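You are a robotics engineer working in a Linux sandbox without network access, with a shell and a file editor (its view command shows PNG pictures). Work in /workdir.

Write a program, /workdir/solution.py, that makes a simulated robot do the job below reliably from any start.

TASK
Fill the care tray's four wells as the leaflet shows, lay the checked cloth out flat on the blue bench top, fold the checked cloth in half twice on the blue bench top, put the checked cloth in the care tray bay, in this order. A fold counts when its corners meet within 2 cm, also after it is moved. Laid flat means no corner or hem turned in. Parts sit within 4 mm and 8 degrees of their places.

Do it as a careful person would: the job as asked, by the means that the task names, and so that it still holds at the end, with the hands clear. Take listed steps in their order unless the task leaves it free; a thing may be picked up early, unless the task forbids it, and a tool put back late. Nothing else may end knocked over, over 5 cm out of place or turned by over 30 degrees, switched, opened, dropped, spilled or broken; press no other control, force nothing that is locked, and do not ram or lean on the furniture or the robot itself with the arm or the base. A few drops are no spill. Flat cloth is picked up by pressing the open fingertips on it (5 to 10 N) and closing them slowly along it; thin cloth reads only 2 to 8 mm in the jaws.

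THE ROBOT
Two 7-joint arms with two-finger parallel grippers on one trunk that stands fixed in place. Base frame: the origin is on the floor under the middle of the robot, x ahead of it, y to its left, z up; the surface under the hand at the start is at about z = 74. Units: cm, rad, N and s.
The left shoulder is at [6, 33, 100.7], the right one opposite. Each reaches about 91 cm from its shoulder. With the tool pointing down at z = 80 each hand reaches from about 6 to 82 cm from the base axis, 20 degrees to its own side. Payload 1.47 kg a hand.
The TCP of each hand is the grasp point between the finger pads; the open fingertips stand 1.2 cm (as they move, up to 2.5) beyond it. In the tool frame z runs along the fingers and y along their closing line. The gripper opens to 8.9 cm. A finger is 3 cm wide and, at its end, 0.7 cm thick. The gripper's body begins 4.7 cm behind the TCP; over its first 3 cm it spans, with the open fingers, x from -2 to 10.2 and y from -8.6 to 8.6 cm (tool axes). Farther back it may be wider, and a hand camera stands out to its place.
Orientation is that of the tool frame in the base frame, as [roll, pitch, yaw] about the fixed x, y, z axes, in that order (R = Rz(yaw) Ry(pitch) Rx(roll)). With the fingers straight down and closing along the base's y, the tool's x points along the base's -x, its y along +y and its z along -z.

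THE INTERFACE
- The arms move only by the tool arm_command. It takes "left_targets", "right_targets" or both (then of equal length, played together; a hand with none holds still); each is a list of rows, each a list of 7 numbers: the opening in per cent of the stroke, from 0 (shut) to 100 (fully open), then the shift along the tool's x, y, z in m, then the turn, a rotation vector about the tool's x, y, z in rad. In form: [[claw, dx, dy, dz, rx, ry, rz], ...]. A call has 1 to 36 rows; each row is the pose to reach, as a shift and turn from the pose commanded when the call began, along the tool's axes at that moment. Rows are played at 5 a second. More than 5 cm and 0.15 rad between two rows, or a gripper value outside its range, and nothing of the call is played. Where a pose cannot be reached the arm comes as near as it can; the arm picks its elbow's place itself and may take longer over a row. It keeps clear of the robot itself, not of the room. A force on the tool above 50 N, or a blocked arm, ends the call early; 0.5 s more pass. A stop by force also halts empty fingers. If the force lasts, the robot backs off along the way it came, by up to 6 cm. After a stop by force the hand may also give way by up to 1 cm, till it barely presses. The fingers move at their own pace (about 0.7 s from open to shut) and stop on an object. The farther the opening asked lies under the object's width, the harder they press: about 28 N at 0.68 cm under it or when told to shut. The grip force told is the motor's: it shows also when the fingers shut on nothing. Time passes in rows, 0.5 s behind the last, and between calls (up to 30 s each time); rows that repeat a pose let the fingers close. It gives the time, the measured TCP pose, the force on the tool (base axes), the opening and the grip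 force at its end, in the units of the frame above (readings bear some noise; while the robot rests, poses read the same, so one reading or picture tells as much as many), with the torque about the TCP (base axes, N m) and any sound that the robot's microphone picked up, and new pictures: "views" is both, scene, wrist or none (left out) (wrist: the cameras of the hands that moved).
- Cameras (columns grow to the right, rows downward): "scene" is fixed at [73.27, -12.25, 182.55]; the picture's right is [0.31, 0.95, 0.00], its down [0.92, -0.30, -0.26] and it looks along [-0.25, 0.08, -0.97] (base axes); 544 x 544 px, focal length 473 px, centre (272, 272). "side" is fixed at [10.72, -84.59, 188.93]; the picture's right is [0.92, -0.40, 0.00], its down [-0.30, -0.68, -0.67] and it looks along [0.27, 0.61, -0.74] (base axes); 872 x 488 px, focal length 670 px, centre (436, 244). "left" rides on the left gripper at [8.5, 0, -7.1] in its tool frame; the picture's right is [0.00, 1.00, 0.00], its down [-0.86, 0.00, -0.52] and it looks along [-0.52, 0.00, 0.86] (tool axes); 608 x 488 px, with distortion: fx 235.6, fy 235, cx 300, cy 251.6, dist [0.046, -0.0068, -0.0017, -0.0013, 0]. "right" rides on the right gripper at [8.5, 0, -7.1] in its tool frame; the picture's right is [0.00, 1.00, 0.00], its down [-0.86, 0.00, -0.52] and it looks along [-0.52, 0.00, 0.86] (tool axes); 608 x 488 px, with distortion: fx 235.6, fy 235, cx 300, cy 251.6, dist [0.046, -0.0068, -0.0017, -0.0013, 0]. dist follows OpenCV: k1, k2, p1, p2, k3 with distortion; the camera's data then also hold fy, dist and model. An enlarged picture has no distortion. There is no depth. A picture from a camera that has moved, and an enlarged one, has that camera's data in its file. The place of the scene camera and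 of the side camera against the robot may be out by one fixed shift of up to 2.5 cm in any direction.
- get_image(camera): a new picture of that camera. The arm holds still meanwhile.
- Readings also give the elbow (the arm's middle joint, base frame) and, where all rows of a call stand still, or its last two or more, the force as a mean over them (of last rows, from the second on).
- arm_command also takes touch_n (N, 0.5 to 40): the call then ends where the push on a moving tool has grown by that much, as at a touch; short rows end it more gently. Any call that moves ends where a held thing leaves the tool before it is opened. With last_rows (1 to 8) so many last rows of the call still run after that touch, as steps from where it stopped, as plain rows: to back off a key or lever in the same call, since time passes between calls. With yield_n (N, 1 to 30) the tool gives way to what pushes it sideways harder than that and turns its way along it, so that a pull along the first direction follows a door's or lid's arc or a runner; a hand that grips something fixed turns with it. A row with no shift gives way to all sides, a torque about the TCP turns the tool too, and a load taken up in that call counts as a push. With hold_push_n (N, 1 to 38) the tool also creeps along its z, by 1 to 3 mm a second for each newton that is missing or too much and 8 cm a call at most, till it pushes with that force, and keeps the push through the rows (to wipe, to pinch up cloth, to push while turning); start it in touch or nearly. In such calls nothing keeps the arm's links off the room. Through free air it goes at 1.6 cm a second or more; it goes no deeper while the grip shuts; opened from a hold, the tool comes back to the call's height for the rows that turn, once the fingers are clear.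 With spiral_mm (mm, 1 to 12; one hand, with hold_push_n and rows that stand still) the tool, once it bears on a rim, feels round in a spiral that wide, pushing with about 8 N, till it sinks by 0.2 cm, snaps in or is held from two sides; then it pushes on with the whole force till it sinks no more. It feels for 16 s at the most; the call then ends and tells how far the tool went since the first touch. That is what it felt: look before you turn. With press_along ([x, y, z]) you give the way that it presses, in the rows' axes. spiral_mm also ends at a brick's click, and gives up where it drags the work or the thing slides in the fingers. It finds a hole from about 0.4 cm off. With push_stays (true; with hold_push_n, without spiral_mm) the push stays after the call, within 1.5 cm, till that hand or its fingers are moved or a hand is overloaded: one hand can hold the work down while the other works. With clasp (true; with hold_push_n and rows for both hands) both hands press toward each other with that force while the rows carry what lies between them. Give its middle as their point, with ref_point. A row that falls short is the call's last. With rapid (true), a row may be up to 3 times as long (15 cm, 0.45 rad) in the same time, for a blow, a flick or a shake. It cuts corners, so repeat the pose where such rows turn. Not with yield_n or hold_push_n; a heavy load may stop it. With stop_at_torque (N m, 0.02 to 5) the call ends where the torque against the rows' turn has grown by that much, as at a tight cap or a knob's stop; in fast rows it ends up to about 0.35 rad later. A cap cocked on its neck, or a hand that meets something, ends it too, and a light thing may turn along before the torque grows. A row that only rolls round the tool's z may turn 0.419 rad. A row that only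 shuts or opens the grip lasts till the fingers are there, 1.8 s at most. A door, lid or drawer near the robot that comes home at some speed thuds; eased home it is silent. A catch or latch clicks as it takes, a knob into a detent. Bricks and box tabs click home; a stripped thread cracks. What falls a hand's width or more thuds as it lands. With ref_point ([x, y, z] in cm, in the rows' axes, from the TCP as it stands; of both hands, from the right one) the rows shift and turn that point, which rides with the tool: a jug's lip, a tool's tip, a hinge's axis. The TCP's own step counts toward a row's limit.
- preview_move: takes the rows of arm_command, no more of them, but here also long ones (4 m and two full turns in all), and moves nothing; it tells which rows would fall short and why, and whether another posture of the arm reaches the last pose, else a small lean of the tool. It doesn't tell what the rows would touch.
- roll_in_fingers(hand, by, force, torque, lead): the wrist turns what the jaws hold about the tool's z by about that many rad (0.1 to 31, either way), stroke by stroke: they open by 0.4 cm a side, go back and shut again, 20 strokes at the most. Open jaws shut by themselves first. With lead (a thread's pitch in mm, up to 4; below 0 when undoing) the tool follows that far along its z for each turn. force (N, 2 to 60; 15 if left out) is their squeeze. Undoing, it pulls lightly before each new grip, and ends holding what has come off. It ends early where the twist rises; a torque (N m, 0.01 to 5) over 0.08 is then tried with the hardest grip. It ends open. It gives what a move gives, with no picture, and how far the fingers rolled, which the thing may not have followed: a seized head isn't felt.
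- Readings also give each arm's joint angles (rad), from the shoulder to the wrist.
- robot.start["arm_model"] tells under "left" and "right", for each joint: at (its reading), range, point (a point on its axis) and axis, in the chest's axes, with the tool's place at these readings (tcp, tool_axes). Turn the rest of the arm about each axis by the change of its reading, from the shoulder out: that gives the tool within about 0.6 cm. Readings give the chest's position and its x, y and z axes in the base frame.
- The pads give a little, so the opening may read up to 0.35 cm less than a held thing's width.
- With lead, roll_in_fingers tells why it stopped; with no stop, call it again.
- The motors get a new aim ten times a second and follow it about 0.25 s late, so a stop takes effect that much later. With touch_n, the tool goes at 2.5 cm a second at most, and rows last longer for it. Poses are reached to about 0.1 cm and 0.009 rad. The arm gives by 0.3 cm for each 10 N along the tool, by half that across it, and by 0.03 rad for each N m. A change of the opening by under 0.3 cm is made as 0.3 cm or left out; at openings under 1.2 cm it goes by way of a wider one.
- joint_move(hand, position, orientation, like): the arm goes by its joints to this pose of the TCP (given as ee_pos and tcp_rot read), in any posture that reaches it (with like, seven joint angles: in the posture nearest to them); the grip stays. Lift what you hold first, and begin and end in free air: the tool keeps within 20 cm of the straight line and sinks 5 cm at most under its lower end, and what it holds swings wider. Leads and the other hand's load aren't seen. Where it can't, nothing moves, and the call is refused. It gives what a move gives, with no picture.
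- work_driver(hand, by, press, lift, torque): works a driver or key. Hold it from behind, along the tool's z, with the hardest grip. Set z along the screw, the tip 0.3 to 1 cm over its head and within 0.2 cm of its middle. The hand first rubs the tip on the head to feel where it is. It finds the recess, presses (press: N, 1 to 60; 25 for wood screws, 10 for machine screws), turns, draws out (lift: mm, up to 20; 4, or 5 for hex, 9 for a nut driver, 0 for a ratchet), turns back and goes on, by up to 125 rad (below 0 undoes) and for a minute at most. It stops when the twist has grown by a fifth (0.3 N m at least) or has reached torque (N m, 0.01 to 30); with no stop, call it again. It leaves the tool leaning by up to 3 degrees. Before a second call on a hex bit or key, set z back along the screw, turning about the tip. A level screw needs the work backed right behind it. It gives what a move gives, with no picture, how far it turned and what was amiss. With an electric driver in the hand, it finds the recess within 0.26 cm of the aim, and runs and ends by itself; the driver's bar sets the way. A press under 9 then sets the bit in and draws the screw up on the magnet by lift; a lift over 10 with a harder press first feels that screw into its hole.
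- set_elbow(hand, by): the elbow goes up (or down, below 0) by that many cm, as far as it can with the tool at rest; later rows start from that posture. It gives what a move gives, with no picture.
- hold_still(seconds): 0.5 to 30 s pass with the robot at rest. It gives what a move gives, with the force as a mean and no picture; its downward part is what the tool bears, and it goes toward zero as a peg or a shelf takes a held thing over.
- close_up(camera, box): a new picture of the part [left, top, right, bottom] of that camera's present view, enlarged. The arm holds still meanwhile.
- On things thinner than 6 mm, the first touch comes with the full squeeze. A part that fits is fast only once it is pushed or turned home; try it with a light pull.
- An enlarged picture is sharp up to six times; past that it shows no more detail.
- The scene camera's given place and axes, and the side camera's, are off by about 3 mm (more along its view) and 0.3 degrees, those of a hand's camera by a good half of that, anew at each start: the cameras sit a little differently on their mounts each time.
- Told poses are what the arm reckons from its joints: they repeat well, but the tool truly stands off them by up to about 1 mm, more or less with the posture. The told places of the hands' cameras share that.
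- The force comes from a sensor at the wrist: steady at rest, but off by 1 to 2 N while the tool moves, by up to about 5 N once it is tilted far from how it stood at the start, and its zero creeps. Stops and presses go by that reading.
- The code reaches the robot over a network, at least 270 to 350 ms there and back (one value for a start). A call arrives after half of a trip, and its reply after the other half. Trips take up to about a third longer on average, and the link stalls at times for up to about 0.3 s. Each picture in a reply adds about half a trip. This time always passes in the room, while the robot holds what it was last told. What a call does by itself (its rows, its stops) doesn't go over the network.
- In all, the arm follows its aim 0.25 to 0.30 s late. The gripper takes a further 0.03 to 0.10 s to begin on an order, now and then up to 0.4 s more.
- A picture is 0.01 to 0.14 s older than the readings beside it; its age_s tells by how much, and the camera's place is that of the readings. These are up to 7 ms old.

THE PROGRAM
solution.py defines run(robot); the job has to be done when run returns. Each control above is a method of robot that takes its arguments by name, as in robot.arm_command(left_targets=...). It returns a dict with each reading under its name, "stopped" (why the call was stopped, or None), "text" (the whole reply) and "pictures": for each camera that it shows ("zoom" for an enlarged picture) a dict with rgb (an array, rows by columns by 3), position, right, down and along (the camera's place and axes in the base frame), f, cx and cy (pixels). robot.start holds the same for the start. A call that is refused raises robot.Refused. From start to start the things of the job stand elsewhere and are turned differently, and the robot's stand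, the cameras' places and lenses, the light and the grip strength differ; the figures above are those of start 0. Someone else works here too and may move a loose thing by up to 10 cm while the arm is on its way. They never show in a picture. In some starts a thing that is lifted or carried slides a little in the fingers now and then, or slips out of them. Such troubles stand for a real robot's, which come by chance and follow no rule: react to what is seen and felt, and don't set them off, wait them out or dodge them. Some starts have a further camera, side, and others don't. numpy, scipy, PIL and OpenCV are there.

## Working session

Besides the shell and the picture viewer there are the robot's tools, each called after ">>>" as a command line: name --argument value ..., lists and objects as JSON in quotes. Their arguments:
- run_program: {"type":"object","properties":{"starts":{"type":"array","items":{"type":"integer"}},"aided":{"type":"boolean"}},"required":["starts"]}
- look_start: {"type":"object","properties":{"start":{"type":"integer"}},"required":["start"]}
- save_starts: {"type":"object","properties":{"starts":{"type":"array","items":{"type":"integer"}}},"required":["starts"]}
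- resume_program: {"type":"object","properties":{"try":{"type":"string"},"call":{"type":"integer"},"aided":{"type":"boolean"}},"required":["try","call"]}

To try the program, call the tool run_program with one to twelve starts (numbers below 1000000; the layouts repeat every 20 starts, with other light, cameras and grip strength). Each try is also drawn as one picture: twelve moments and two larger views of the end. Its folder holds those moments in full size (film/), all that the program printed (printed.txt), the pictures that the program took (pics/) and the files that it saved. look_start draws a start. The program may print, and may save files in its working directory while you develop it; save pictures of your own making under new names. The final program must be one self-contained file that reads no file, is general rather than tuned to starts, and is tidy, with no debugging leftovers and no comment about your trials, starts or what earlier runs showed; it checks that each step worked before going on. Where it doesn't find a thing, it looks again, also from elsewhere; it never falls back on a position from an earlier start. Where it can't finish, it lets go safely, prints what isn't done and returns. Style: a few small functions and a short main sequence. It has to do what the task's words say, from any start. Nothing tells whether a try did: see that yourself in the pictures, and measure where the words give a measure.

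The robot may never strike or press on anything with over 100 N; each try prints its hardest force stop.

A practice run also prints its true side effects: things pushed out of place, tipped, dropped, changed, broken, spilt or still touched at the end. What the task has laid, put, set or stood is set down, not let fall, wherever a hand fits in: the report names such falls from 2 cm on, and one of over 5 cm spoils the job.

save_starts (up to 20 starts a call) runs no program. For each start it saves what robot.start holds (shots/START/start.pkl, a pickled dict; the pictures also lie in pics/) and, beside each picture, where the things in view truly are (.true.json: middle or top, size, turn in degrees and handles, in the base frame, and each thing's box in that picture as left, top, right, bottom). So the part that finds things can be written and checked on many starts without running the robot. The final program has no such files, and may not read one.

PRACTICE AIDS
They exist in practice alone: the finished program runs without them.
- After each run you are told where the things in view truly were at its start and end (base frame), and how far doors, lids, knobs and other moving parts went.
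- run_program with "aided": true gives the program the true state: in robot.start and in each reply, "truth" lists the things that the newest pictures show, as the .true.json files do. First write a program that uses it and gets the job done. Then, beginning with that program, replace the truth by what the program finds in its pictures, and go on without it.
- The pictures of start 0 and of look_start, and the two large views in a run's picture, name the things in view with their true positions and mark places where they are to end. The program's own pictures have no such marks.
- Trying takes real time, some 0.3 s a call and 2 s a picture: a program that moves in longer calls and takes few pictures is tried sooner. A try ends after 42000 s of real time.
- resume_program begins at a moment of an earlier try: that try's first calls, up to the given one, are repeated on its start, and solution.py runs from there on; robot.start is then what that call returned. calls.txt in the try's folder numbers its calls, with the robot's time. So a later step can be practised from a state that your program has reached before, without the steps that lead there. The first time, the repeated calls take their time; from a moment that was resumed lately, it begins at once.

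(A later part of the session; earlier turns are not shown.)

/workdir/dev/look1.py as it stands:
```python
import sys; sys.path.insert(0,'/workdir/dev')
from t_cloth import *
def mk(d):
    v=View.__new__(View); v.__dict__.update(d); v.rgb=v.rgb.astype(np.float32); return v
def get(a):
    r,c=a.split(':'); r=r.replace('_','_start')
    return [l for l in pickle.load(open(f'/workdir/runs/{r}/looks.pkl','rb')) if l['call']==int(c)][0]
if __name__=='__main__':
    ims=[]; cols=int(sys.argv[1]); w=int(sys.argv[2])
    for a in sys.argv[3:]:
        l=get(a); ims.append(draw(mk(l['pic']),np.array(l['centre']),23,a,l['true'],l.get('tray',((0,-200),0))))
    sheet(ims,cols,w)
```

>>> run_program --starts '[80,81,82,83,84,85,86,87,88,89,90,91]' --aided true

```text
start 80: the program ran to its end; ended at 638 s after 268 calls; force stops 0; side effects: none; picture: runs/064_start80/film.png
truly, at the start (base frame, cm): flax oil bottle middle [57.7, -36.7, 78.9], turned -12.0 degrees; wax tin middle [56.4, -3.4, 75.7], turned 177.0 degrees; scouring salt jar middle [47.9, -3.6, 77.5], turned -53.0 degrees; pot brush middle [53.1, -12.7, 77.5], turned 180.0 degrees; checked cloth middle [46.1, 40.6, 75.6], its own corners [[41.1, 45.5, 74.1], [33.6, 39.7, 74.9], [53.9, 40.8, 74.1], [52.5, 50.4, 74.1]], 29% lying open; blue bench top top [53.0, 5.0, 74.0], turned -90.0 degrees; care tray bay top [33.6, -28.0, 74.6], turned -90.0 degrees; care tray middle [36.6, -28.0, 75.4], turned -90.0 degrees; leaflet middle [75.8, -27.3, 87.3], turned -89.0 degrees
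truly, at the end (base frame, cm): flax oil bottle middle [47.4, -20.3, 80.3], turned -9.0 degrees; wax tin middle [47.4, -25.8, 77.1], turned 47.0 degrees; scouring salt jar middle [47.4, -31.3, 78.9], turned -56.0 degrees; pot brush middle [47.4, -36.6, 78.9], turned 75.0 degrees; checked cloth middle [33.4, -28.1, 75.0], its own corners [[41.7, -20.1, 75.6], [41.3, -20.0, 75.5], [41.1, -19.7, 75.1], [41.0, -20.5, 74.8]], 27% lying open; blue bench top top [53.0, 5.0, 74.0], turned -90.0 degrees; care tray bay top [33.5, -28.4, 74.6], turned -90.0 degrees; care tray middle [36.6, -28.4, 75.4], turned -90.0 degrees; leaflet middle [75.8, -27.3, 87.3], turned -89.0 degrees
RETRY scouring salt jar 98.2; SPIRAL pot brush; RETRY pot brush 201.5; filled 110 248.3; 117: 30% TIP 90; 136: 35% HEM 0; 154: 77% HEM 180; 172: 93% WIPE 6; 183: 101% WIPE 2; 194: 101% FOLD1 120; 212: 52% (0.3) FOLD2 195; 234: 26% (1.9) STOW; 248: 26% (0.8) SEATED 4;

start 81: the program ran to its end; ended at 1476 s after 573 calls; force stops 0; side effects: none; picture: runs/064_start81/film.png
truly, at the start (base frame, cm): flax oil bottle middle [58.6, -4.9, 78.9], turned -87.0 degrees; wax tin middle [47.1, -9.7, 75.7], turned -107.0 degrees; scouring salt jar middle [55.4, -44.1, 77.5], turned 109.0 degrees; pot brush middle [59.6, -28.4, 77.5], turned 105.0 degrees; checked cloth middle [46.2, 34.8, 75.7], its own corners [[42.7, 39.3, 74.1], [34.9, 35.6, 74.7], [52.8, 34.6, 74.7], [55.0, 43.1, 74.1]], 28% lying open; blue bench top top [53.0, 5.0, 74.0], turned -90.0 degrees; care tray bay top [33.5, -28.0, 74.6], turned -90.0 degrees; care tray middle [36.6, -28.0, 75.4], turned -90.0 degrees; leaflet middle [75.9, -28.8, 87.3], turned -90.0 degrees
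truly, at the end (base frame, cm): flax oil bottle middle [47.5, -19.7, 80.3], turned -85.0 degrees; wax tin middle [47.5, -25.2, 77.1], turned 120.0 degrees; scouring salt jar middle [47.4, -30.9, 78.9], turned 111.0 degrees; pot brush middle [47.5, -36.2, 78.9], turned 115.0 degrees; checked cloth middle [58.7, 16.6, 74.7], its own corners [[62.8, 40.3, 74.7], [48.1, 18.4, 74.1], [59.8, -7.3, 74.2], [47.8, 15.3, 75.2]], 42% lying open; blue bench top top [53.0, 5.0, 74.0], turned -90.0 degrees; care tray bay top [33.5, -28.0, 74.6], turned -90.0 degrees; care tray middle [36.6, -28.0, 75.4], turned -90.0 degrees; leaflet middle [75.9, -28.8, 87.3], turned -90.0 degrees
RETRY pot brush 130.1; RETRY pot brush 165.8; filled 114 224.7; 119: 29% TIP 90; 138: 37% EDGE FAILED 180; 154: 38% EDGE 180; 172: 44% HEM 0; 190: 69% HEM 180; 208: 98% WIPE 6; 219: 100% WIPE 2; 230: 101% FOLD1 120; 248: 52% (0.6) FOLD2 195; 270: 27% HEM 180; 288: 32% HEM FAILED 0; 304: 33% TIP 90; 323: 47% EDGE 0; 343: 48% EDGE 0; 363: 48% HEM 180; 380: 82% HEM 0; 398: 94% WIPE 6; 409: 99% WIPE 2; 420: 100% FOLD1 120; 438: 52% (2.8) FOLD2 195; 460: 29% (4.7) HEM 180; 480: 27% TIP 90; 501: 18% TIP 90; 522: 24% EDGE FAILED 180; 538: 25% TIP 90; 557: 40% EDGE 0; TROUBLE the cloth does not lie folded in the bay;

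start 82: the program ran to its end; ended at 655 s after 266 calls; force stops 0; side effects: none; picture: runs/064_start82/film.png
truly, at the start (base frame, cm): flax oil bottle middle [59.7, -39.8, 78.9], turned 18.0 degrees; wax tin middle [56.9, 8.3, 75.7], turned 19.0 degrees; scouring salt jar middle [65.5, -24.8, 77.5], turned 177.0 degrees; pot brush middle [59.8, -3.4, 77.5], turned -91.0 degrees; checked cloth middle [58.6, 44.3, 75.7], its own corners [[53.2, 51.0, 74.1], [46.3, 44.6, 75.2], [68.2, 44.4, 74.1], [64.5, 54.7, 74.1]], 28% lying open; blue bench top top [63.0, 10.0, 74.0], turned -90.0 degrees; care tray bay top [43.5, -23.0, 74.6], turned -90.0 degrees; care tray middle [46.6, -23.0, 75.4], turned -90.0 degrees; leaflet middle [82.7, -29.0, 87.3], turned -92.0 degrees
truly, at the end (base frame, cm): flax oil bottle middle [57.5, -14.8, 80.3], turned 14.0 degrees; wax tin middle [57.4, -20.3, 77.1], turned -70.0 degrees; scouring salt jar middle [57.4, -25.8, 78.9], turned -121.0 degrees; pot brush middle [57.5, -31.1, 78.9], turned -150.0 degrees; checked cloth middle [43.8, -22.7, 75.0], its own corners [[52.0, -14.6, 74.8], [51.9, -14.8, 74.9], [52.2, -15.0, 75.2], [51.9, -15.7, 74.7]], 25% lying open; blue bench top top [63.0, 10.0, 74.0], turned -90.0 degrees; care tray bay top [43.5, -23.0, 74.6], turned -90.0 degrees; care tray middle [46.6, -23.0, 75.4], turned -90.0 degrees
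filled 71 143.6; 78: 27% TIP 90; 97: 28% TIP 90; 118: 34% EDGE 180; 136: 46% HEM 0; 154: 73% HEM 180; 172: 95% WIPE 6; 183: 100% WIPE 2; 194: 100% FOLD1 120; 212: 51% (0.5) FOLD2 195; 234: 26% (1.9) STOW; 248: 26% (1.1) SEATED 4;

start 83: the program ran to its end; ended at 737 s after 296 calls; force stops 0; side effects: none; picture: runs/064_start83/film.png
truly, at the start (base frame, cm): flax oil bottle middle [66.1, -22.9, 78.9], turned -64.0 degrees; wax tin middle [69.4, -8.2, 75.7], turned 157.0 degrees; scouring salt jar middle [65.4, -45.6, 77.5], turned -87.0 degrees; pot brush middle [64.6, -38.9, 77.5], turned -122.0 degrees; checked cloth middle [44.5, 33.4, 75.7], its own corners [[41.4, 37.7, 74.1], [33.1, 35.7, 74.9], [51.4, 32.4, 74.1], [55.0, 39.3, 74.1]], 27% lying open; blue bench top top [58.0, 0.0, 74.0], turned -90.0 degrees; care tray bay top [38.5, -33.0, 74.6], turned -90.0 degrees; care tray middle [41.6, -33.0, 75.4], turned -90.0 degrees
truly, at the end (base frame, cm): flax oil bottle middle [52.7, -24.7, 80.3], turned -15.0 degrees; wax tin middle [52.7, -30.2, 77.1], turned -3.0 degrees; scouring salt jar middle [52.4, -35.8, 78.9], turned -85.0 degrees; pot brush middle [52.3, -41.1, 78.9], turned -86.0 degrees; checked cloth middle [37.9, -32.4, 75.0], its own corners [[30.3, -23.7, 75.4], [30.6, -24.4, 74.9], [30.7, -23.6, 75.1], [30.6, -23.5, 75.3]], 26% lying open; blue bench top top [58.0, 0.0, 74.0], turned -90.0 degrees; care tray bay top [38.6, -32.7, 74.6], turned -91.0 degrees; care tray middle [41.7, -32.8, 75.4], turned -91.0 degrees
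SPIRAL wax tin; filled 70 155.3; 80: 27% TIP 90; 101: 39% EDGE FAILED 180; 117: 72% HEM 0; 135: 86% WIPE 6; 146: 91% HEM 180; 163: 94% WIPE 6; 174: 102% WIPE 2; 185: 102% MEND 1.5; 202: 98% WIPE 4; 213: 102% WIPE 2; 224: 102% FOLD1 240; 242: 52% (0.2) FOLD2 195; 264: 27% (1.8) STOW; 278: 26% (0.9) SEATED 4;

start 84: the program ran to its end; ended at 1300 s after 492 calls; force stops 0; side effects: none; picture: runs/064_start84/film.png
truly, at the start (base frame, cm): flax oil bottle middle [72.5, -37.0, 78.9], turned 89.0 degrees; wax tin middle [75.0, -29.1, 75.7], turned 40.0 degrees; scouring salt jar middle [75.0, -15.7, 77.5], turned -99.0 degrees; pot brush middle [58.3, 4.4, 77.5], turned -80.0 degrees; checked cloth middle [55.7, 42.4, 75.8], its own corners [[52.4, 47.2, 74.1], [45.4, 43.4, 75.5], [62.3, 42.5, 74.1], [67.7, 47.9, 74.4]], 25% lying open; blue bench top top [68.0, 10.0, 74.0], turned -90.0 degrees; care tray bay top [48.5, -23.0, 74.6], turned -90.0 degrees; care tray middle [51.6, -23.0, 75.4], turned -90.0 degrees
truly, at the end (base frame, cm): flax oil bottle middle [62.5, -14.6, 80.3], turned 93.0 degrees; wax tin middle [62.5, -20.1, 77.1], turned 86.0 degrees; scouring salt jar middle [62.4, -25.9, 78.9], turned -96.0 degrees; pot brush middle [62.4, -31.2, 78.9], turned -75.0 degrees; checked cloth middle [52.0, 16.1, 74.5], its own corners [[61.2, 9.1, 74.6], [61.2, 9.8, 74.3], [61.3, 9.6, 74.2], [59.3, 8.9, 74.1]], 26% lying open; blue bench top top [68.0, 10.0, 74.0], turned -90.0 degrees; care tray bay top [48.5, -23.0, 74.6], turned -90.0 degrees; care tray middle [51.6, -23.0, 75.4], turned -90.0 degrees
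filled 68 133.0; 75: 27% TIP 90; 97: 38% EDGE 180; 115: 62% HEM 180; 133: 76% HEM FAILED 0; 151: 77% HEM 180; 169: 92% WIPE 6; 180: 94% WIPE 2; 191: 97% HEM 0; 208: 97% WIPE 6; 219: 100% WIPE 2; 230: 101% FOLD1 120; 248: 52% (0.7) FOLD2 195; 270: 27% (1.6) HEM FAILED 180; 286: 27% (1.6) HEM FAILED 180; 302: 38% EDGE 180; 322: 44% EDGE 180; 340: 39% EDGE FAILED 0; 356: 39% HEM 0; 374: 67% HEM 180; 392: 91% WIPE 6; 403: 95% WIPE 2; 414: 96% HEM 0; 431: 95% WIPE 6; 442: 100% WIPE 2; 453: 100% FOLD1 120; 471: 52% (0.3) FOLD2 195; TROUBLE the cloth does not lie folded in the bay;

start 85: the program ran to its end; ended at 688 s after 284 calls; force stops 0; side effects: none; picture: runs/064_start85/film.png
truly, at the start (base frame, cm): flax oil bottle middle [76.1, -35.3, 78.9], turned -162.0 degrees; wax tin middle [69.3, -23.1, 75.7], turned -96.0 degrees; scouring salt jar middle [61.2, -20.7, 77.5], turned -159.0 degrees; pot brush middle [75.3, -47.6, 77.5], turned -82.0 degrees; checked cloth middle [62.7, 27.3, 75.7], its own corners [[57.9, 33.8, 74.1], [50.0, 25.6, 74.9], [71.4, 27.6, 74.1], [69.3, 39.1, 74.1]], 31% lying open; blue bench top top [68.0, -10.0, 74.0], turned -90.0 degrees; care tray bay top [48.5, -43.0, 74.6], turned -90.0 degrees; care tray middle [51.6, -43.0, 75.4], turned -90.0 degrees
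truly, at the end (base frame, cm): flax oil bottle middle [62.4, -34.8, 80.3], turned -90.0 degrees; wax tin middle [62.4, -40.3, 77.1], turned -126.0 degrees; scouring salt jar middle [62.4, -45.8, 78.9], turned -106.0 degrees; pot brush middle [62.4, -51.2, 78.9], turned -50.0 degrees; checked cloth middle [47.9, -43.6, 75.1], its own corners [[54.3, -34.4, 75.1], [54.5, -34.9, 75.0], [55.8, -35.8, 75.6], [54.5, -35.0, 76.3]], 26% lying open; blue bench top top [68.0, -10.0, 74.0], turned -90.0 degrees; care tray bay top [48.5, -43.0, 74.6], turned -90.0 degrees; care tray middle [51.6, -43.0, 75.4], turned -90.0 degrees
RETRY scouring salt jar 96.5; filled 87 178.5; 94: 32% TIP 70; 111: 44% EDGE 180; 129: 51% HEM 0; 146: 90% WIPE 6; 157: 99% WIPE 2; 168: 100% MEND 1.0; 185: 96% WIPE 4; 196: 100% WIPE 2; 207: 100% FOLD1 120; 225: 51% (0.6) FOLD2 195; 247: 26% (1.7) STOW; 266: 26% (2.1) SEATED 4;

start 86: the program ran to its end; ended at 1468 s after 560 calls; force stops 0; side effects: none; picture: runs/064_start86/film.png
truly, at the start (base frame, cm): flax oil bottle middle [63.5, -37.0, 78.9], turned -154.0 degrees; wax tin middle [52.9, -11.5, 75.7], turned -103.0 degrees; scouring salt jar middle [65.8, -28.6, 77.5], turned -156.0 degrees; pot brush middle [60.6, -2.4, 77.5], turned -149.0 degrees; checked cloth middle [50.9, 31.3, 75.4], its own corners [[45.5, 31.2, 74.1], [42.0, 23.6, 74.7], [55.5, 34.8, 74.1], [51.1, 44.0, 74.1]], 30% lying open; blue bench top top [58.0, 0.0, 74.0], turned -90.0 degrees; care tray bay top [38.5, -33.0, 74.6], turned -90.0 degrees; care tray middle [41.6, -33.0, 75.4], turned -90.0 degrees
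truly, at the end (base frame, cm): flax oil bottle middle [52.5, -24.8, 80.3], turned -149.0 degrees; wax tin middle [52.5, -30.3, 77.1], turned -157.0 degrees; scouring salt jar middle [52.4, -36.0, 78.9], turned -110.0 degrees; pot brush middle [52.5, -41.2, 78.9], turned -148.0 degrees; checked cloth middle [49.9, 20.7, 74.9], its own corners [[41.3, 7.4, 74.1], [50.4, 12.8, 74.1], [47.2, 36.9, 74.4], [48.2, 37.2, 74.7]], 38% lying open; blue bench top top [58.0, 0.0, 74.0], turned -90.0 degrees; care tray bay top [38.5, -33.0, 74.6], turned -90.0 degrees; care tray middle [41.6, -33.0, 75.4], turned -90.0 degrees
filled 68 133.9; 73: 32% TIP 90; 90: 45% EDGE 0; 110: 57% EDGE 0; 130: 56% EDGE 0; 150: 54% EDGE 0; 170: 54% TIP 90; 188: 35% EDGE 180; 208: 42% EDGE 180; 228: 38% EDGE 180; 248: 34% EDGE 180; 268: 31% TIP 90; 287: 34% EDGE 0; 307: 57% EDGE 180; 325: 96% WIPE 6; 336: 100% WIPE 2; 347: 100% FOLD1 240; 365: 52% (1.1) FOLD2 FAILED 195; 382: 51% (1.0) FOLD2 195; 404: 28% (3.4) HEM 180; 424: 22% (4.9) TIP 90; 445: 23% (4.5) TIP 90; 466: 37% EDGE 0; 484: 49% (3.4) EDGE 180; 504: 48% HEM 180; 524: 48% EDGE 180; 544: 50% TIP 90; TROUBLE the cloth does not lie folded in the bay;

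start 87: the program ran to its end; ended at 668 s after 259 calls; force stops 0; side effects: none; picture: runs/064_start87/film.png
truly, at the start (base frame, cm): flax oil bottle middle [65.0, -30.2, 78.9], turned -162.0 degrees; wax tin middle [63.6, -40.9, 75.7], turned 57.0 degrees; scouring salt jar middle [52.6, -4.7, 77.5], turned -157.0 degrees; pot brush middle [49.8, -15.9, 77.5], turned -45.0 degrees; checked cloth middle [51.6, 28.5, 75.7], its own corners [[46.4, 29.5, 74.1], [41.1, 23.2, 75.3], [57.6, 31.5, 74.1], [52.1, 39.7, 74.1]], 27% lying open; blue bench top top [58.0, 0.0, 74.0], turned -90.0 degrees; care tray bay top [38.5, -33.0, 74.6], turned -90.0 degrees; care tray middle [41.6, -33.0, 75.4], turned -90.0 degrees
truly, at the end (base frame, cm): flax oil bottle middle [52.4, -25.0, 80.3], turned -116.0 degrees; wax tin middle [52.1, -30.4, 77.1], turned 107.0 degrees; scouring salt jar middle [52.2, -36.0, 78.9], turned -158.0 degrees; pot brush middle [52.1, -41.3, 78.9], turned 153.0 degrees; checked cloth middle [37.7, -32.6, 75.0], its own corners [[30.8, -24.0, 74.8], [30.5, -24.3, 74.7], [30.0, -24.1, 74.9], [30.4, -23.9, 74.9]], 26% lying open; blue bench top top [58.0, 0.0, 74.0], turned -90.0 degrees; care tray bay top [38.3, -33.0, 74.6], turned -91.0 degrees; care tray middle [41.3, -33.0, 75.4], turned -91.0 degrees
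SPIRAL wax tin; filled 70 162.0; 75: 28% TIP 90; 92: 38% EDGE 0; 112: 49% HEM 180; 130: 82% HEM FAILED 0; 148: 82% HEM 165; 165: 94% WIPE 6; 176: 99% WIPE 2; 187: 100% FOLD1 240; 205: 52% (0.6) FOLD2 195; 227: 27% (1.4) STOW; 241: 26% (0.8) SEATED 4;

start 88: the program ran to its end; ended at 1283 s after 482 calls; force stops 0; side effects: none; picture: runs/064_start88/film.png
truly, at the start (base frame, cm): flax oil bottle middle [76.1, -24.0, 78.9], turned 114.0 degrees; wax tin middle [75.5, -46.4, 75.7], turned 88.0 degrees; scouring salt jar middle [76.5, -32.6, 77.5], turned 84.0 degrees; pot brush middle [61.5, -3.1, 77.5], turned 11.0 degrees; checked cloth middle [58.5, 41.4, 75.8], its own corners [[53.7, 42.2, 74.1], [49.6, 36.0, 75.1], [64.9, 45.5, 74.1], [60.3, 53.4, 74.1]], 26% lying open; blue bench top top [73.0, 0.0, 74.0], turned -90.0 degrees; care tray bay top [53.5, -33.0, 74.6], turned -90.0 degrees; care tray middle [56.6, -33.0, 75.4], turned -90.0 degrees
truly, at the end (base frame, cm): flax oil bottle middle [67.1, -25.1, 80.3], turned 28.0 degrees; wax tin middle [67.3, -30.8, 77.1], turned 170.0 degrees; scouring salt jar middle [67.2, -36.3, 78.9], turned 142.0 degrees; pot brush middle [67.2, -41.4, 78.9], turned 13.0 degrees; checked cloth middle [61.3, 1.9, 74.2], its own corners [[44.4, -14.8, 74.1], [77.9, -15.0, 74.1], [78.2, 18.8, 74.3], [44.7, 17.2, 74.1]], 100% lying open; blue bench top top [73.0, 0.0, 74.0], turned -90.0 degrees; care tray bay top [53.3, -33.3, 74.6], turned -90.0 degrees; care tray middle [56.3, -33.4, 75.4], turned -90.0 degrees
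SPIRAL flax oil bottle; filled 69 155.8; 76: 27% TIP 70; 95: 37% EDGE 0; 113: 65% HEM 180; 131: 93% WIPE 6; 142: 98% HEM 180; 160: 92% WIPE 6; 171: 98% HEM 180; 189: 92% WIPE 6; 200: 98% HEM 180; 227: 93% WIPE 6; 238: 99% TIP 70; 257: 37% EDGE 0; 277: 68% HEM 180; 294: 83% HEM 0; 315: 86% EDGE 180; 335: 69% HEM 180; 353: 95% WIPE 6; 364: 99% WIPE 2; 375: 99% HEM 180; 393: 95% WIPE 6; 404: 99% WIPE 2; 415: 99% HEM 0; 432: 92% WIPE 6; 443: 99% WIPE 2; 454: 99% HEM 180; 472: 96% WIPE 6; TROUBLE the cloth does not lie folded in the bay;

start 89: the program ran to its end; ended at 1487 s after 534 calls; force stops 0; side effects: none; picture: runs/064_start89/film.png
truly, at the start (base frame, cm): flax oil bottle middle [70.5, -28.9, 78.9], turned -106.0 degrees; wax tin middle [72.2, -10.5, 75.7], turned -6.0 degrees; scouring salt jar middle [61.4, -11.1, 77.5], turned -177.0 degrees; pot brush middle [69.2, -43.8, 77.5], turned 105.0 degrees; checked cloth middle [55.7, 36.2, 75.7], its own corners [[48.5, 40.3, 74.1], [44.8, 31.4, 75.0], [59.8, 41.4, 77.7], [57.6, 47.1, 74.1]], 23% lying open; blue bench top top [68.0, 5.0, 74.0], turned -90.0 degrees; care tray bay top [48.5, -28.0, 74.6], turned -90.0 degrees; care tray middle [51.6, -28.0, 75.4], turned -90.0 degrees; leaflet middle [88.2, -21.2, 87.3], turned -90.0 degrees
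truly, at the end (base frame, cm): flax oil bottle middle [62.5, -19.8, 80.3], turned -39.0 degrees; wax tin middle [62.4, -25.2, 77.1], turned 135.0 degrees; scouring salt jar middle [62.4, -30.9, 78.9], turned 43.0 degrees; pot brush middle [62.5, -36.3, 78.9], turned 105.0 degrees; checked cloth middle [51.4, -3.2, 75.3], its own corners [[65.7, -7.8, 74.3], [53.4, -10.3, 74.1], [44.3, -9.2, 74.1], [63.2, -0.6, 74.1]], 33% lying open; blue bench top top [68.0, 5.0, 74.0], turned -90.0 degrees; care tray bay top [48.5, -28.0, 74.6], turned -90.0 degrees; care tray middle [51.6, -28.0, 75.4], turned -90.0 degrees
SPIRAL wax tin; filled 71 154.3; 76: 24% TIP 90; 95: 39% HEM 0; 112: 83% HEM 180; 130: 97% WIPE 6; 141: 103% WIPE 2; 152: 104% FOLD1 120; 170: 53% (0.3) FOLD2 195; 192: 28% (1.6) HEM FAILED 180; 208: 28% (3.6) TIP 90; 231: 23% TIP 90; 250: 24% TIP 90; 271: 42% TIP 90; 290: 41% EDGE 180; 310: 41% EDGE 0; 328: 78% HEM 180; 346: 95% WIPE 6; 357: 102% WIPE 2; 368: 102% FOLD1 120; 386: 54% (2.0) HEM 180; 405: 51% HEM 0; 424: 39% EDGE 180; 444: 44% TIP 90; 463: 55% EDGE 180; 481: 79% TIP 90; 500: 46% EDGE 180; 518: 61% EDGE FAILED 180; TROUBLE the cloth does not lie folded in the bay;

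start 90: the program ran to its end; ended at 1377 s after 519 calls; force stops 0; side effects: none; picture: runs/064_start90/film.png
truly, at the start (base frame, cm): flax oil bottle middle [71.7, -32.0, 78.9], turned 9.0 degrees; wax tin middle [76.9, -11.2, 75.7], turned -89.0 degrees; scouring salt jar middle [66.7, -9.6, 77.5], turned 69.0 degrees; pot brush middle [56.8, -16.6, 77.5], turned 94.0 degrees; checked cloth middle [61.8, 29.6, 75.7], its own corners [[56.7, 32.2, 74.1], [50.5, 26.9, 75.0], [67.8, 32.3, 74.4], [66.9, 39.3, 74.1]], 26% lying open; blue bench top top [68.0, -5.0, 74.0], turned -90.0 degrees; care tray bay top [48.5, -38.0, 74.6], turned -90.0 degrees; care tray middle [51.6, -38.0, 75.4], turned -90.0 degrees
truly, at the end (base frame, cm): flax oil bottle middle [62.5, -29.7, 80.3], turned 8.0 degrees; wax tin middle [62.4, -35.2, 77.1], turned -36.0 degrees; scouring salt jar middle [62.5, -40.8, 78.9], turned 67.0 degrees; pot brush middle [62.5, -46.3, 78.9], turned 127.0 degrees; checked cloth middle [48.5, -38.0, 75.0], its own corners [[56.7, -30.1, 74.9], [56.5, -30.4, 74.7], [56.9, -30.3, 75.7], [56.5, -29.9, 75.0]], 27% lying open; blue bench top top [68.0, -5.0, 74.0], turned -90.0 degrees; care tray bay top [48.5, -38.0, 74.6], turned -90.0 degrees; care tray middle [51.6, -38.0, 75.4], turned -90.0 degrees
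filled 68 135.6; 75: 28% TIP 70; 92: 52% EDGE 0; 110: 63% HEM 180; 127: 73% EDGE 180; 145: 70% EDGE 0; 163: 76% HEM 180; 181: 77% TIP FAILED 70; 200: 78% TIP 70; 218: 34% EDGE 0; 238: 35% EDGE 180; 258: 39% HEM 0; 275: 41% EDGE 0; 293: 41% EDGE 180; 313: 38% TIP 70; 333: 28% EDGE 0; 351: 51% EDGE 0; 369: 59% HEM 180; 387: 53% HEM 0; 405: 86% WIPE 6; 416: 97% WIPE 2; 427: 98% HEM 0; 444: 94% WIPE 6; 455: 101% WIPE 2; 466: 101% FOLD1 120; 484: 52% (0.5) FOLD2 195; 506: 27% (2.1) STOW; TROUBLE the cloth does not lie folded in the bay;

start 91: the program ran to its end; ended at 1206 s after 472 calls; force stops 0; side effects: none; picture: runs/064_start91/film.png
truly, at the start (base frame, cm): flax oil bottle middle [58.4, -43.7, 78.9], turned -39.0 degrees; wax tin middle [50.7, -7.1, 75.7], turned 80.0 degrees; scouring salt jar middle [59.1, -36.5, 77.5], turned -49.0 degrees; pot brush middle [57.6, -21.6, 77.5], turned 89.0 degrees; checked cloth middle [41.1, 31.4, 75.7], its own corners [[36.4, 34.2, 74.1], [30.5, 27.9, 74.7], [46.6, 33.7, 75.7], [49.1, 41.2, 74.4]], 26% lying open; blue bench top top [53.0, 0.0, 74.0], turned -90.0 degrees; care tray bay top [33.5, -33.0, 74.6], turned -90.0 degrees; care tray middle [36.6, -33.0, 75.4], turned -90.0 degrees; leaflet middle [75.5, -29.0, 87.3], turned -90.0 degrees
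truly, at the end (base frame, cm): flax oil bottle middle [47.5, -24.8, 80.3], turned -37.0 degrees; wax tin middle [47.4, -30.3, 77.1], turned 80.0 degrees; scouring salt jar middle [47.5, -35.9, 78.9], turned -45.0 degrees; pot brush middle [47.5, -41.3, 78.9], turned 77.0 degrees; checked cloth middle [42.4, 7.5, 74.2], its own corners [[60.8, 22.5, 74.1], [30.8, 21.8, 74.3], [24.3, -7.7, 74.5], [57.5, -10.8, 74.2]], 99% lying open; blue bench top top [53.0, 0.0, 74.0], turned -90.0 degrees; care tray bay top [33.5, -33.0, 74.6], turned -90.0 degrees; care tray middle [36.6, -33.0, 75.4], turned -90.0 degrees; leaflet middle [75.5, -29.0, 87.3], turned -90.0 degrees
filled 68 134.4; 78: 27% TIP 90; 97: 42% HEM 0; 115: 76% HEM 0; 132: 95% WIPE 6; 143: 101% WIPE 2; 154: 101% FOLD1 240; 172: 51% (1.4) FOLD2 195; 194: 27% (2.2) STOW; 208: 28% (1.0) TIP 90; 230: 33% (4.3) EDGE 180; 250: 39% EDGE 0; 270: 45% HEM 180; 288: 61% HEM 0; 306: 92% WIPE 6; 317: 99% WIPE 2; 328: 99% MEND 2.1; 345: 97% WIPE 4; 356: 100% WIPE 2; 367: 100% MEND 2.3; 384: 96% WIPE 4; 395: 99% WIPE 2; 406: 101% MEND 2.1; 423: 96% WIPE 4; 434: 99% WIPE 2; 445: 101% HEM 0; 462: 95% WIPE 6; TROUBLE the cloth does not lie folded in the bay;
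```

```bash
cd /workdir; for n in 80 81 82 83 84 85 86 87 89 90 91; do echo == $n; grep -A3 -E "^FOLD2" runs/064_start$n/log.txt | grep -E "FOLDED|LOOK" | sed -E 's/true.*sides/sides/' | cut -c1-220; grep -E "doubled" runs/064_start$n/log.txt | sed -E 's/F \[.*open/open/; s/ff.*//' | tr '\n' ' ' | cut -c1-400; echo; done
```

```text
== 80
  FOLDED ahead/side/z [[-6.3, 10.0, 1.1], [-6.1, 9.6, 0.9], [-6.6, 9.3, 0.2], [-4.7, 9.5, 0.2]]
LOOK call 234 t 566.9 area 26.1 sides [17.3 16.7 16.7 17.3] gaps [0.4 0.2 0.1 0.3] mism 1.7 1.9 blunt [-0.6 -0.9 -1.  -0.8] even 0.43
   doubled left [44.8, 19.7, 3.7, 120.0, 0.0, -0.2, -0.1] open 0.39     doubled right [51.1, 8.7, 0.8, -60.3, 0.0, -0.0, -0.0] open 0.48  

== 81
  FOLDED ahead/side/z [[-10.4, -0.5, 0.2], [-4.2, -1.8, 0.1], [-6.7, 8.1, 0.2], [-6.5, 8.7, 0.2]]
LOOK call 270 t 643.4 area 27.2 sides [18.4 17.4 18.5 16.8] gaps [0.3 1.  1.8 1. ] mism 6.3 10.7 blunt [-0.6  0.1  1.   0. ] even 0.33
  FOLDED ahead/side/z [[-10.3, 1.3, 0.5], [-9.0, -3.2, 0.1], [-7.2, 8.2, 0.1], [-6.2, 8.2, 0.3]]
LOOK call 460 t 1151.5 area 28.7 sides [17.  17.7 20.3 17.7] gaps [0.4 1.  3.3 0.4] mism 4.7 11.7 blunt [-0.5 -0.   2.4 -0.6] even 0.40
   doubled left [44.8, 20.3, 3.7, 120.4, 0.0, 0.0, -0.2] open 0.44     doubled right [51.2, 9.3, 0.7, -59.4, 0.0, 0.1, 0.3] open 1.29     doubled left [44.7, 20.2, 3.7, 121.0, 0.0, -0.3, -0.2] open 0.44     doubled right [51.3, 9.5, 0.7, -58.5, 0.0, -0.2, -0.1] open 1.22  

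== 82
  FOLDED ahead/side/z [[-8.6, 8.2, 0.1], [-8.5, 8.2, 0.3], [-8.2, 8.7, 0.4], [-6.6, 8.4, 0.1]]
LOOK call 234 t 590.9 area 26.4 sides [17.1 16.7 17.3 17.2] gaps [0.1 0.3 0.5 0.2] mism 1.6 1.9 blunt [-1.1 -0.8 -0.5 -0.8] even 0.43
   doubled left [48.8, 23.5, 3.7, 119.8, 0.0, -0.1, 0.1] open 0.6     doubled right [54.9, 12.5, 0.7, -60.3, 0.0, -0.1, -0.3] open 0.64  

== 83
  FOLDED ahead/side/z [[-8.4, -8.5, 0.7], [-7.0, -8.2, 0.1], [-8.6, -8.0, 0.2], [-8.8, -8.0, 0.4]]
LOOK call 264 t 674.3 area 27.0 sides [17.5 17.  17.2 17.5] gaps [0.4 0.3 0.5 0.4] mism 1.4 1.8 blunt [-0.6 -0.7 -0.6 -0.6] even 0.44
   doubled right [44.6, 3.1, 3.5, -120.2, 0.0, -0.1, -0.1] open 0.47     doubled left [51.0, 14.1, 0.7, 60.0, 0.0, 0.2, -0.3] open 0.76  

== 84
  FOLDED ahead/side/z [[-6.2, 9.1, 0.1], [-6.3, 9.0, 0.8], [-7.8, 8.7, 0.6], [-7.4, 8.7, 0.2]]
LOOK call 270 t 690.9 area 26.8 sides [17.2 16.9 18.1 16.8] gaps [0.1 0.5 0.6 0.2] mism 0.4 1.6 blunt [-1.  -0.4 -0.2 -1. ] even 0.40
  FOLDED ahead/side/z [[-6.3, 10.1, 0.6], [-6.5, 9.4, 0.3], [-6.5, 9.6, 0.2], [-4.4, 9.8, 0.1]]
   doubled left [54.0, 17.1, 3.7, 120.2, 0.0, -0.1, -0.2] open 0.53     doubled right [60.4, 6.3, 0.7, -59.9, 0.0, -0.0, -0.1] open 0.77     doubled left [53.8, 17.1, 3.6, 119.6, 0.0, -0.0, -0.1] open 0.43     doubled right [60.1, 6.3, 0.8, -59.8, 0.0, -0.0, -0.1] open 0.43  

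== 85
  FOLDED ahead/side/z [[-6.7, 8.6, 0.2], [-5.4, 8.6, 0.1], [-6.5, 9.8, 1.4], [-6.6, 9.3, 1.0]]
LOOK call 247 t 608.1 area 26.5 sides [17.3 16.9 16.7 17.4] gaps [0.2 0.3 0.2 0.3] mism 1.3 1.7 blunt [-1.  -0.7 -0.9 -0.9] even 0.42
   doubled left [54.0, 11.6, 3.7, 119.4, 0.0, 0.2, 0.1] open 0.76     doubled right [60.2, 0.6, 0.7, -60.4, 0.0, 0.3, -0.1] open 0.58  

== 86
  FOLDED ahead/side/z [[-17.2, 7.1, 0.1], [-16.8, 6.5, 0.2], [7.3, -17.0, 0.1], [6.5, -16.2, 0.3]]
LOOK call 382 t 985.1 area 51.3 sides [17.  32.3 17.2 34.5] gaps [0.5 0.1 1.3 1. ] mism 1.0 34.3 blunt [-0.4 -0.8  0.4  0.2] even 0.24
  FOLDED ahead/side/z [[-8.4, -9.1, 0.3], [-6.4, -9.4, 0.3], [-5.4, -10.1, 0.5], [-8.1, -8.1, 0.1]]
LOOK call 404 t 1048.7 area 27.7 sides [18.7 17.1 17.1 17.2] gaps [0.6 0.4 0.2 1.1] mism 1.3 3.4 blunt [-0.4 -0.7 -0.8  0.2] even 0.40
   doubled right [44.8, 2.6, 3.7, -118.8, 0.0, 0.2, 0.2] open 0.47     doubled left [51.0, 13.6, 0.7, 60.9, 0.0, -0.1, 0.0] open 0.66  

== 87
  FOLDED ahead/side/z [[-6.8, -8.8, 0.1], [-5.4, -9.1, 0.1], [-6.5, -9.7, 0.3], [-6.8, -9.2, 0.2]]
LOOK call 227 t 600.7 area 26.7 sides [17.  17.2 17.1 17.5] gaps [0.3 0.1 0.6 0.5] mism 1.3 1.4 blunt [-0.8 -1.  -0.3 -0.4] even 0.44
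   doubled right [44.8, 2.8, 3.6, -120.6, 0.0, 0.1, 0.2] open 0.44     doubled left [51.2, 13.7, 0.7, 59.3, 0.0, 0.0, -0.0] open 0.68  

== 89
  FOLDED ahead/side/z [[-7.5, 8.8, 0.7], [-8.3, 7.8, 0.1], [-8.1, 8.1, 0.1], [-6.7, 8.0, 0.1]]
LOOK call 192 t 492.3 area 27.6 sides [17.2 17.  17.9 17.9] gaps [0.4 0.2 1.  0.4] mism 1.2 1.6 blunt [-0.7 -0.9  0.2 -0.5] even 0.44
   doubled left [53.5, 17.2, 3.7, 119.5, 0.0, 0.2, 0.1] open 0.65     doubled right [59.8, 6.0, 0.8, -60.6, 0.0, -0.1, 0.1] open 0.68  

== 90
  FOLDED ahead/side/z [[-8.4, 8.2, 0.1], [-6.6, 8.2, 0.1], [-8.4, 8.6, 0.7], [-8.7, 7.8, 0.2]]
LOOK call 506 t 1340.2 area 26.7 sides [17.2 16.8 17.3 17.5] gaps [0.2 0.2 0.5 0.5] mism 1.8 2.1 blunt [-1.  -0.9 -0.5 -0.6] even 0.44
   doubled left [53.6, 10.0, 3.6, 120.7, 0.0, 0.1, -0.2] open 0.52     doubled right [60.0, -1.0, 0.6, -59.4, 0.0, 0.1, -0.1] open 0.6  

== 91
  FOLDED ahead/side/z [[-6.5, -8.9, 0.1], [-6.6, -9.0, 0.3], [-6.4, -9.7, 0.5], [-4.7, -10.0, 0.1]]
LOOK call 194 t 484.3 area 26.8 sides [17.2 17.  17.5 17.1] gaps [0.3 0.2 0.3 0.4] mism 1.8 2.2 blunt [-0.8 -1.  -0.8 -0.5] even 0.44
   doubled right [43.5, 3.5, 3.6, -119.6, 0.0, 0.3, -0.2] open 0.45     doubled left [49.6, 14.2, 0.8, 60.7, 0.0, 0.2, -0.0] open 0.45  
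```

```bash
cd /workdir; python3 dev/look1.py 4 460 064_81:248 064_81:270 064_81:438 064_81:460 064_91:208 064_91:328 064_91:367 064_85:266 064_88:171 064_88:375 064_89:152 064_89:386
```

```text
(no output)
```

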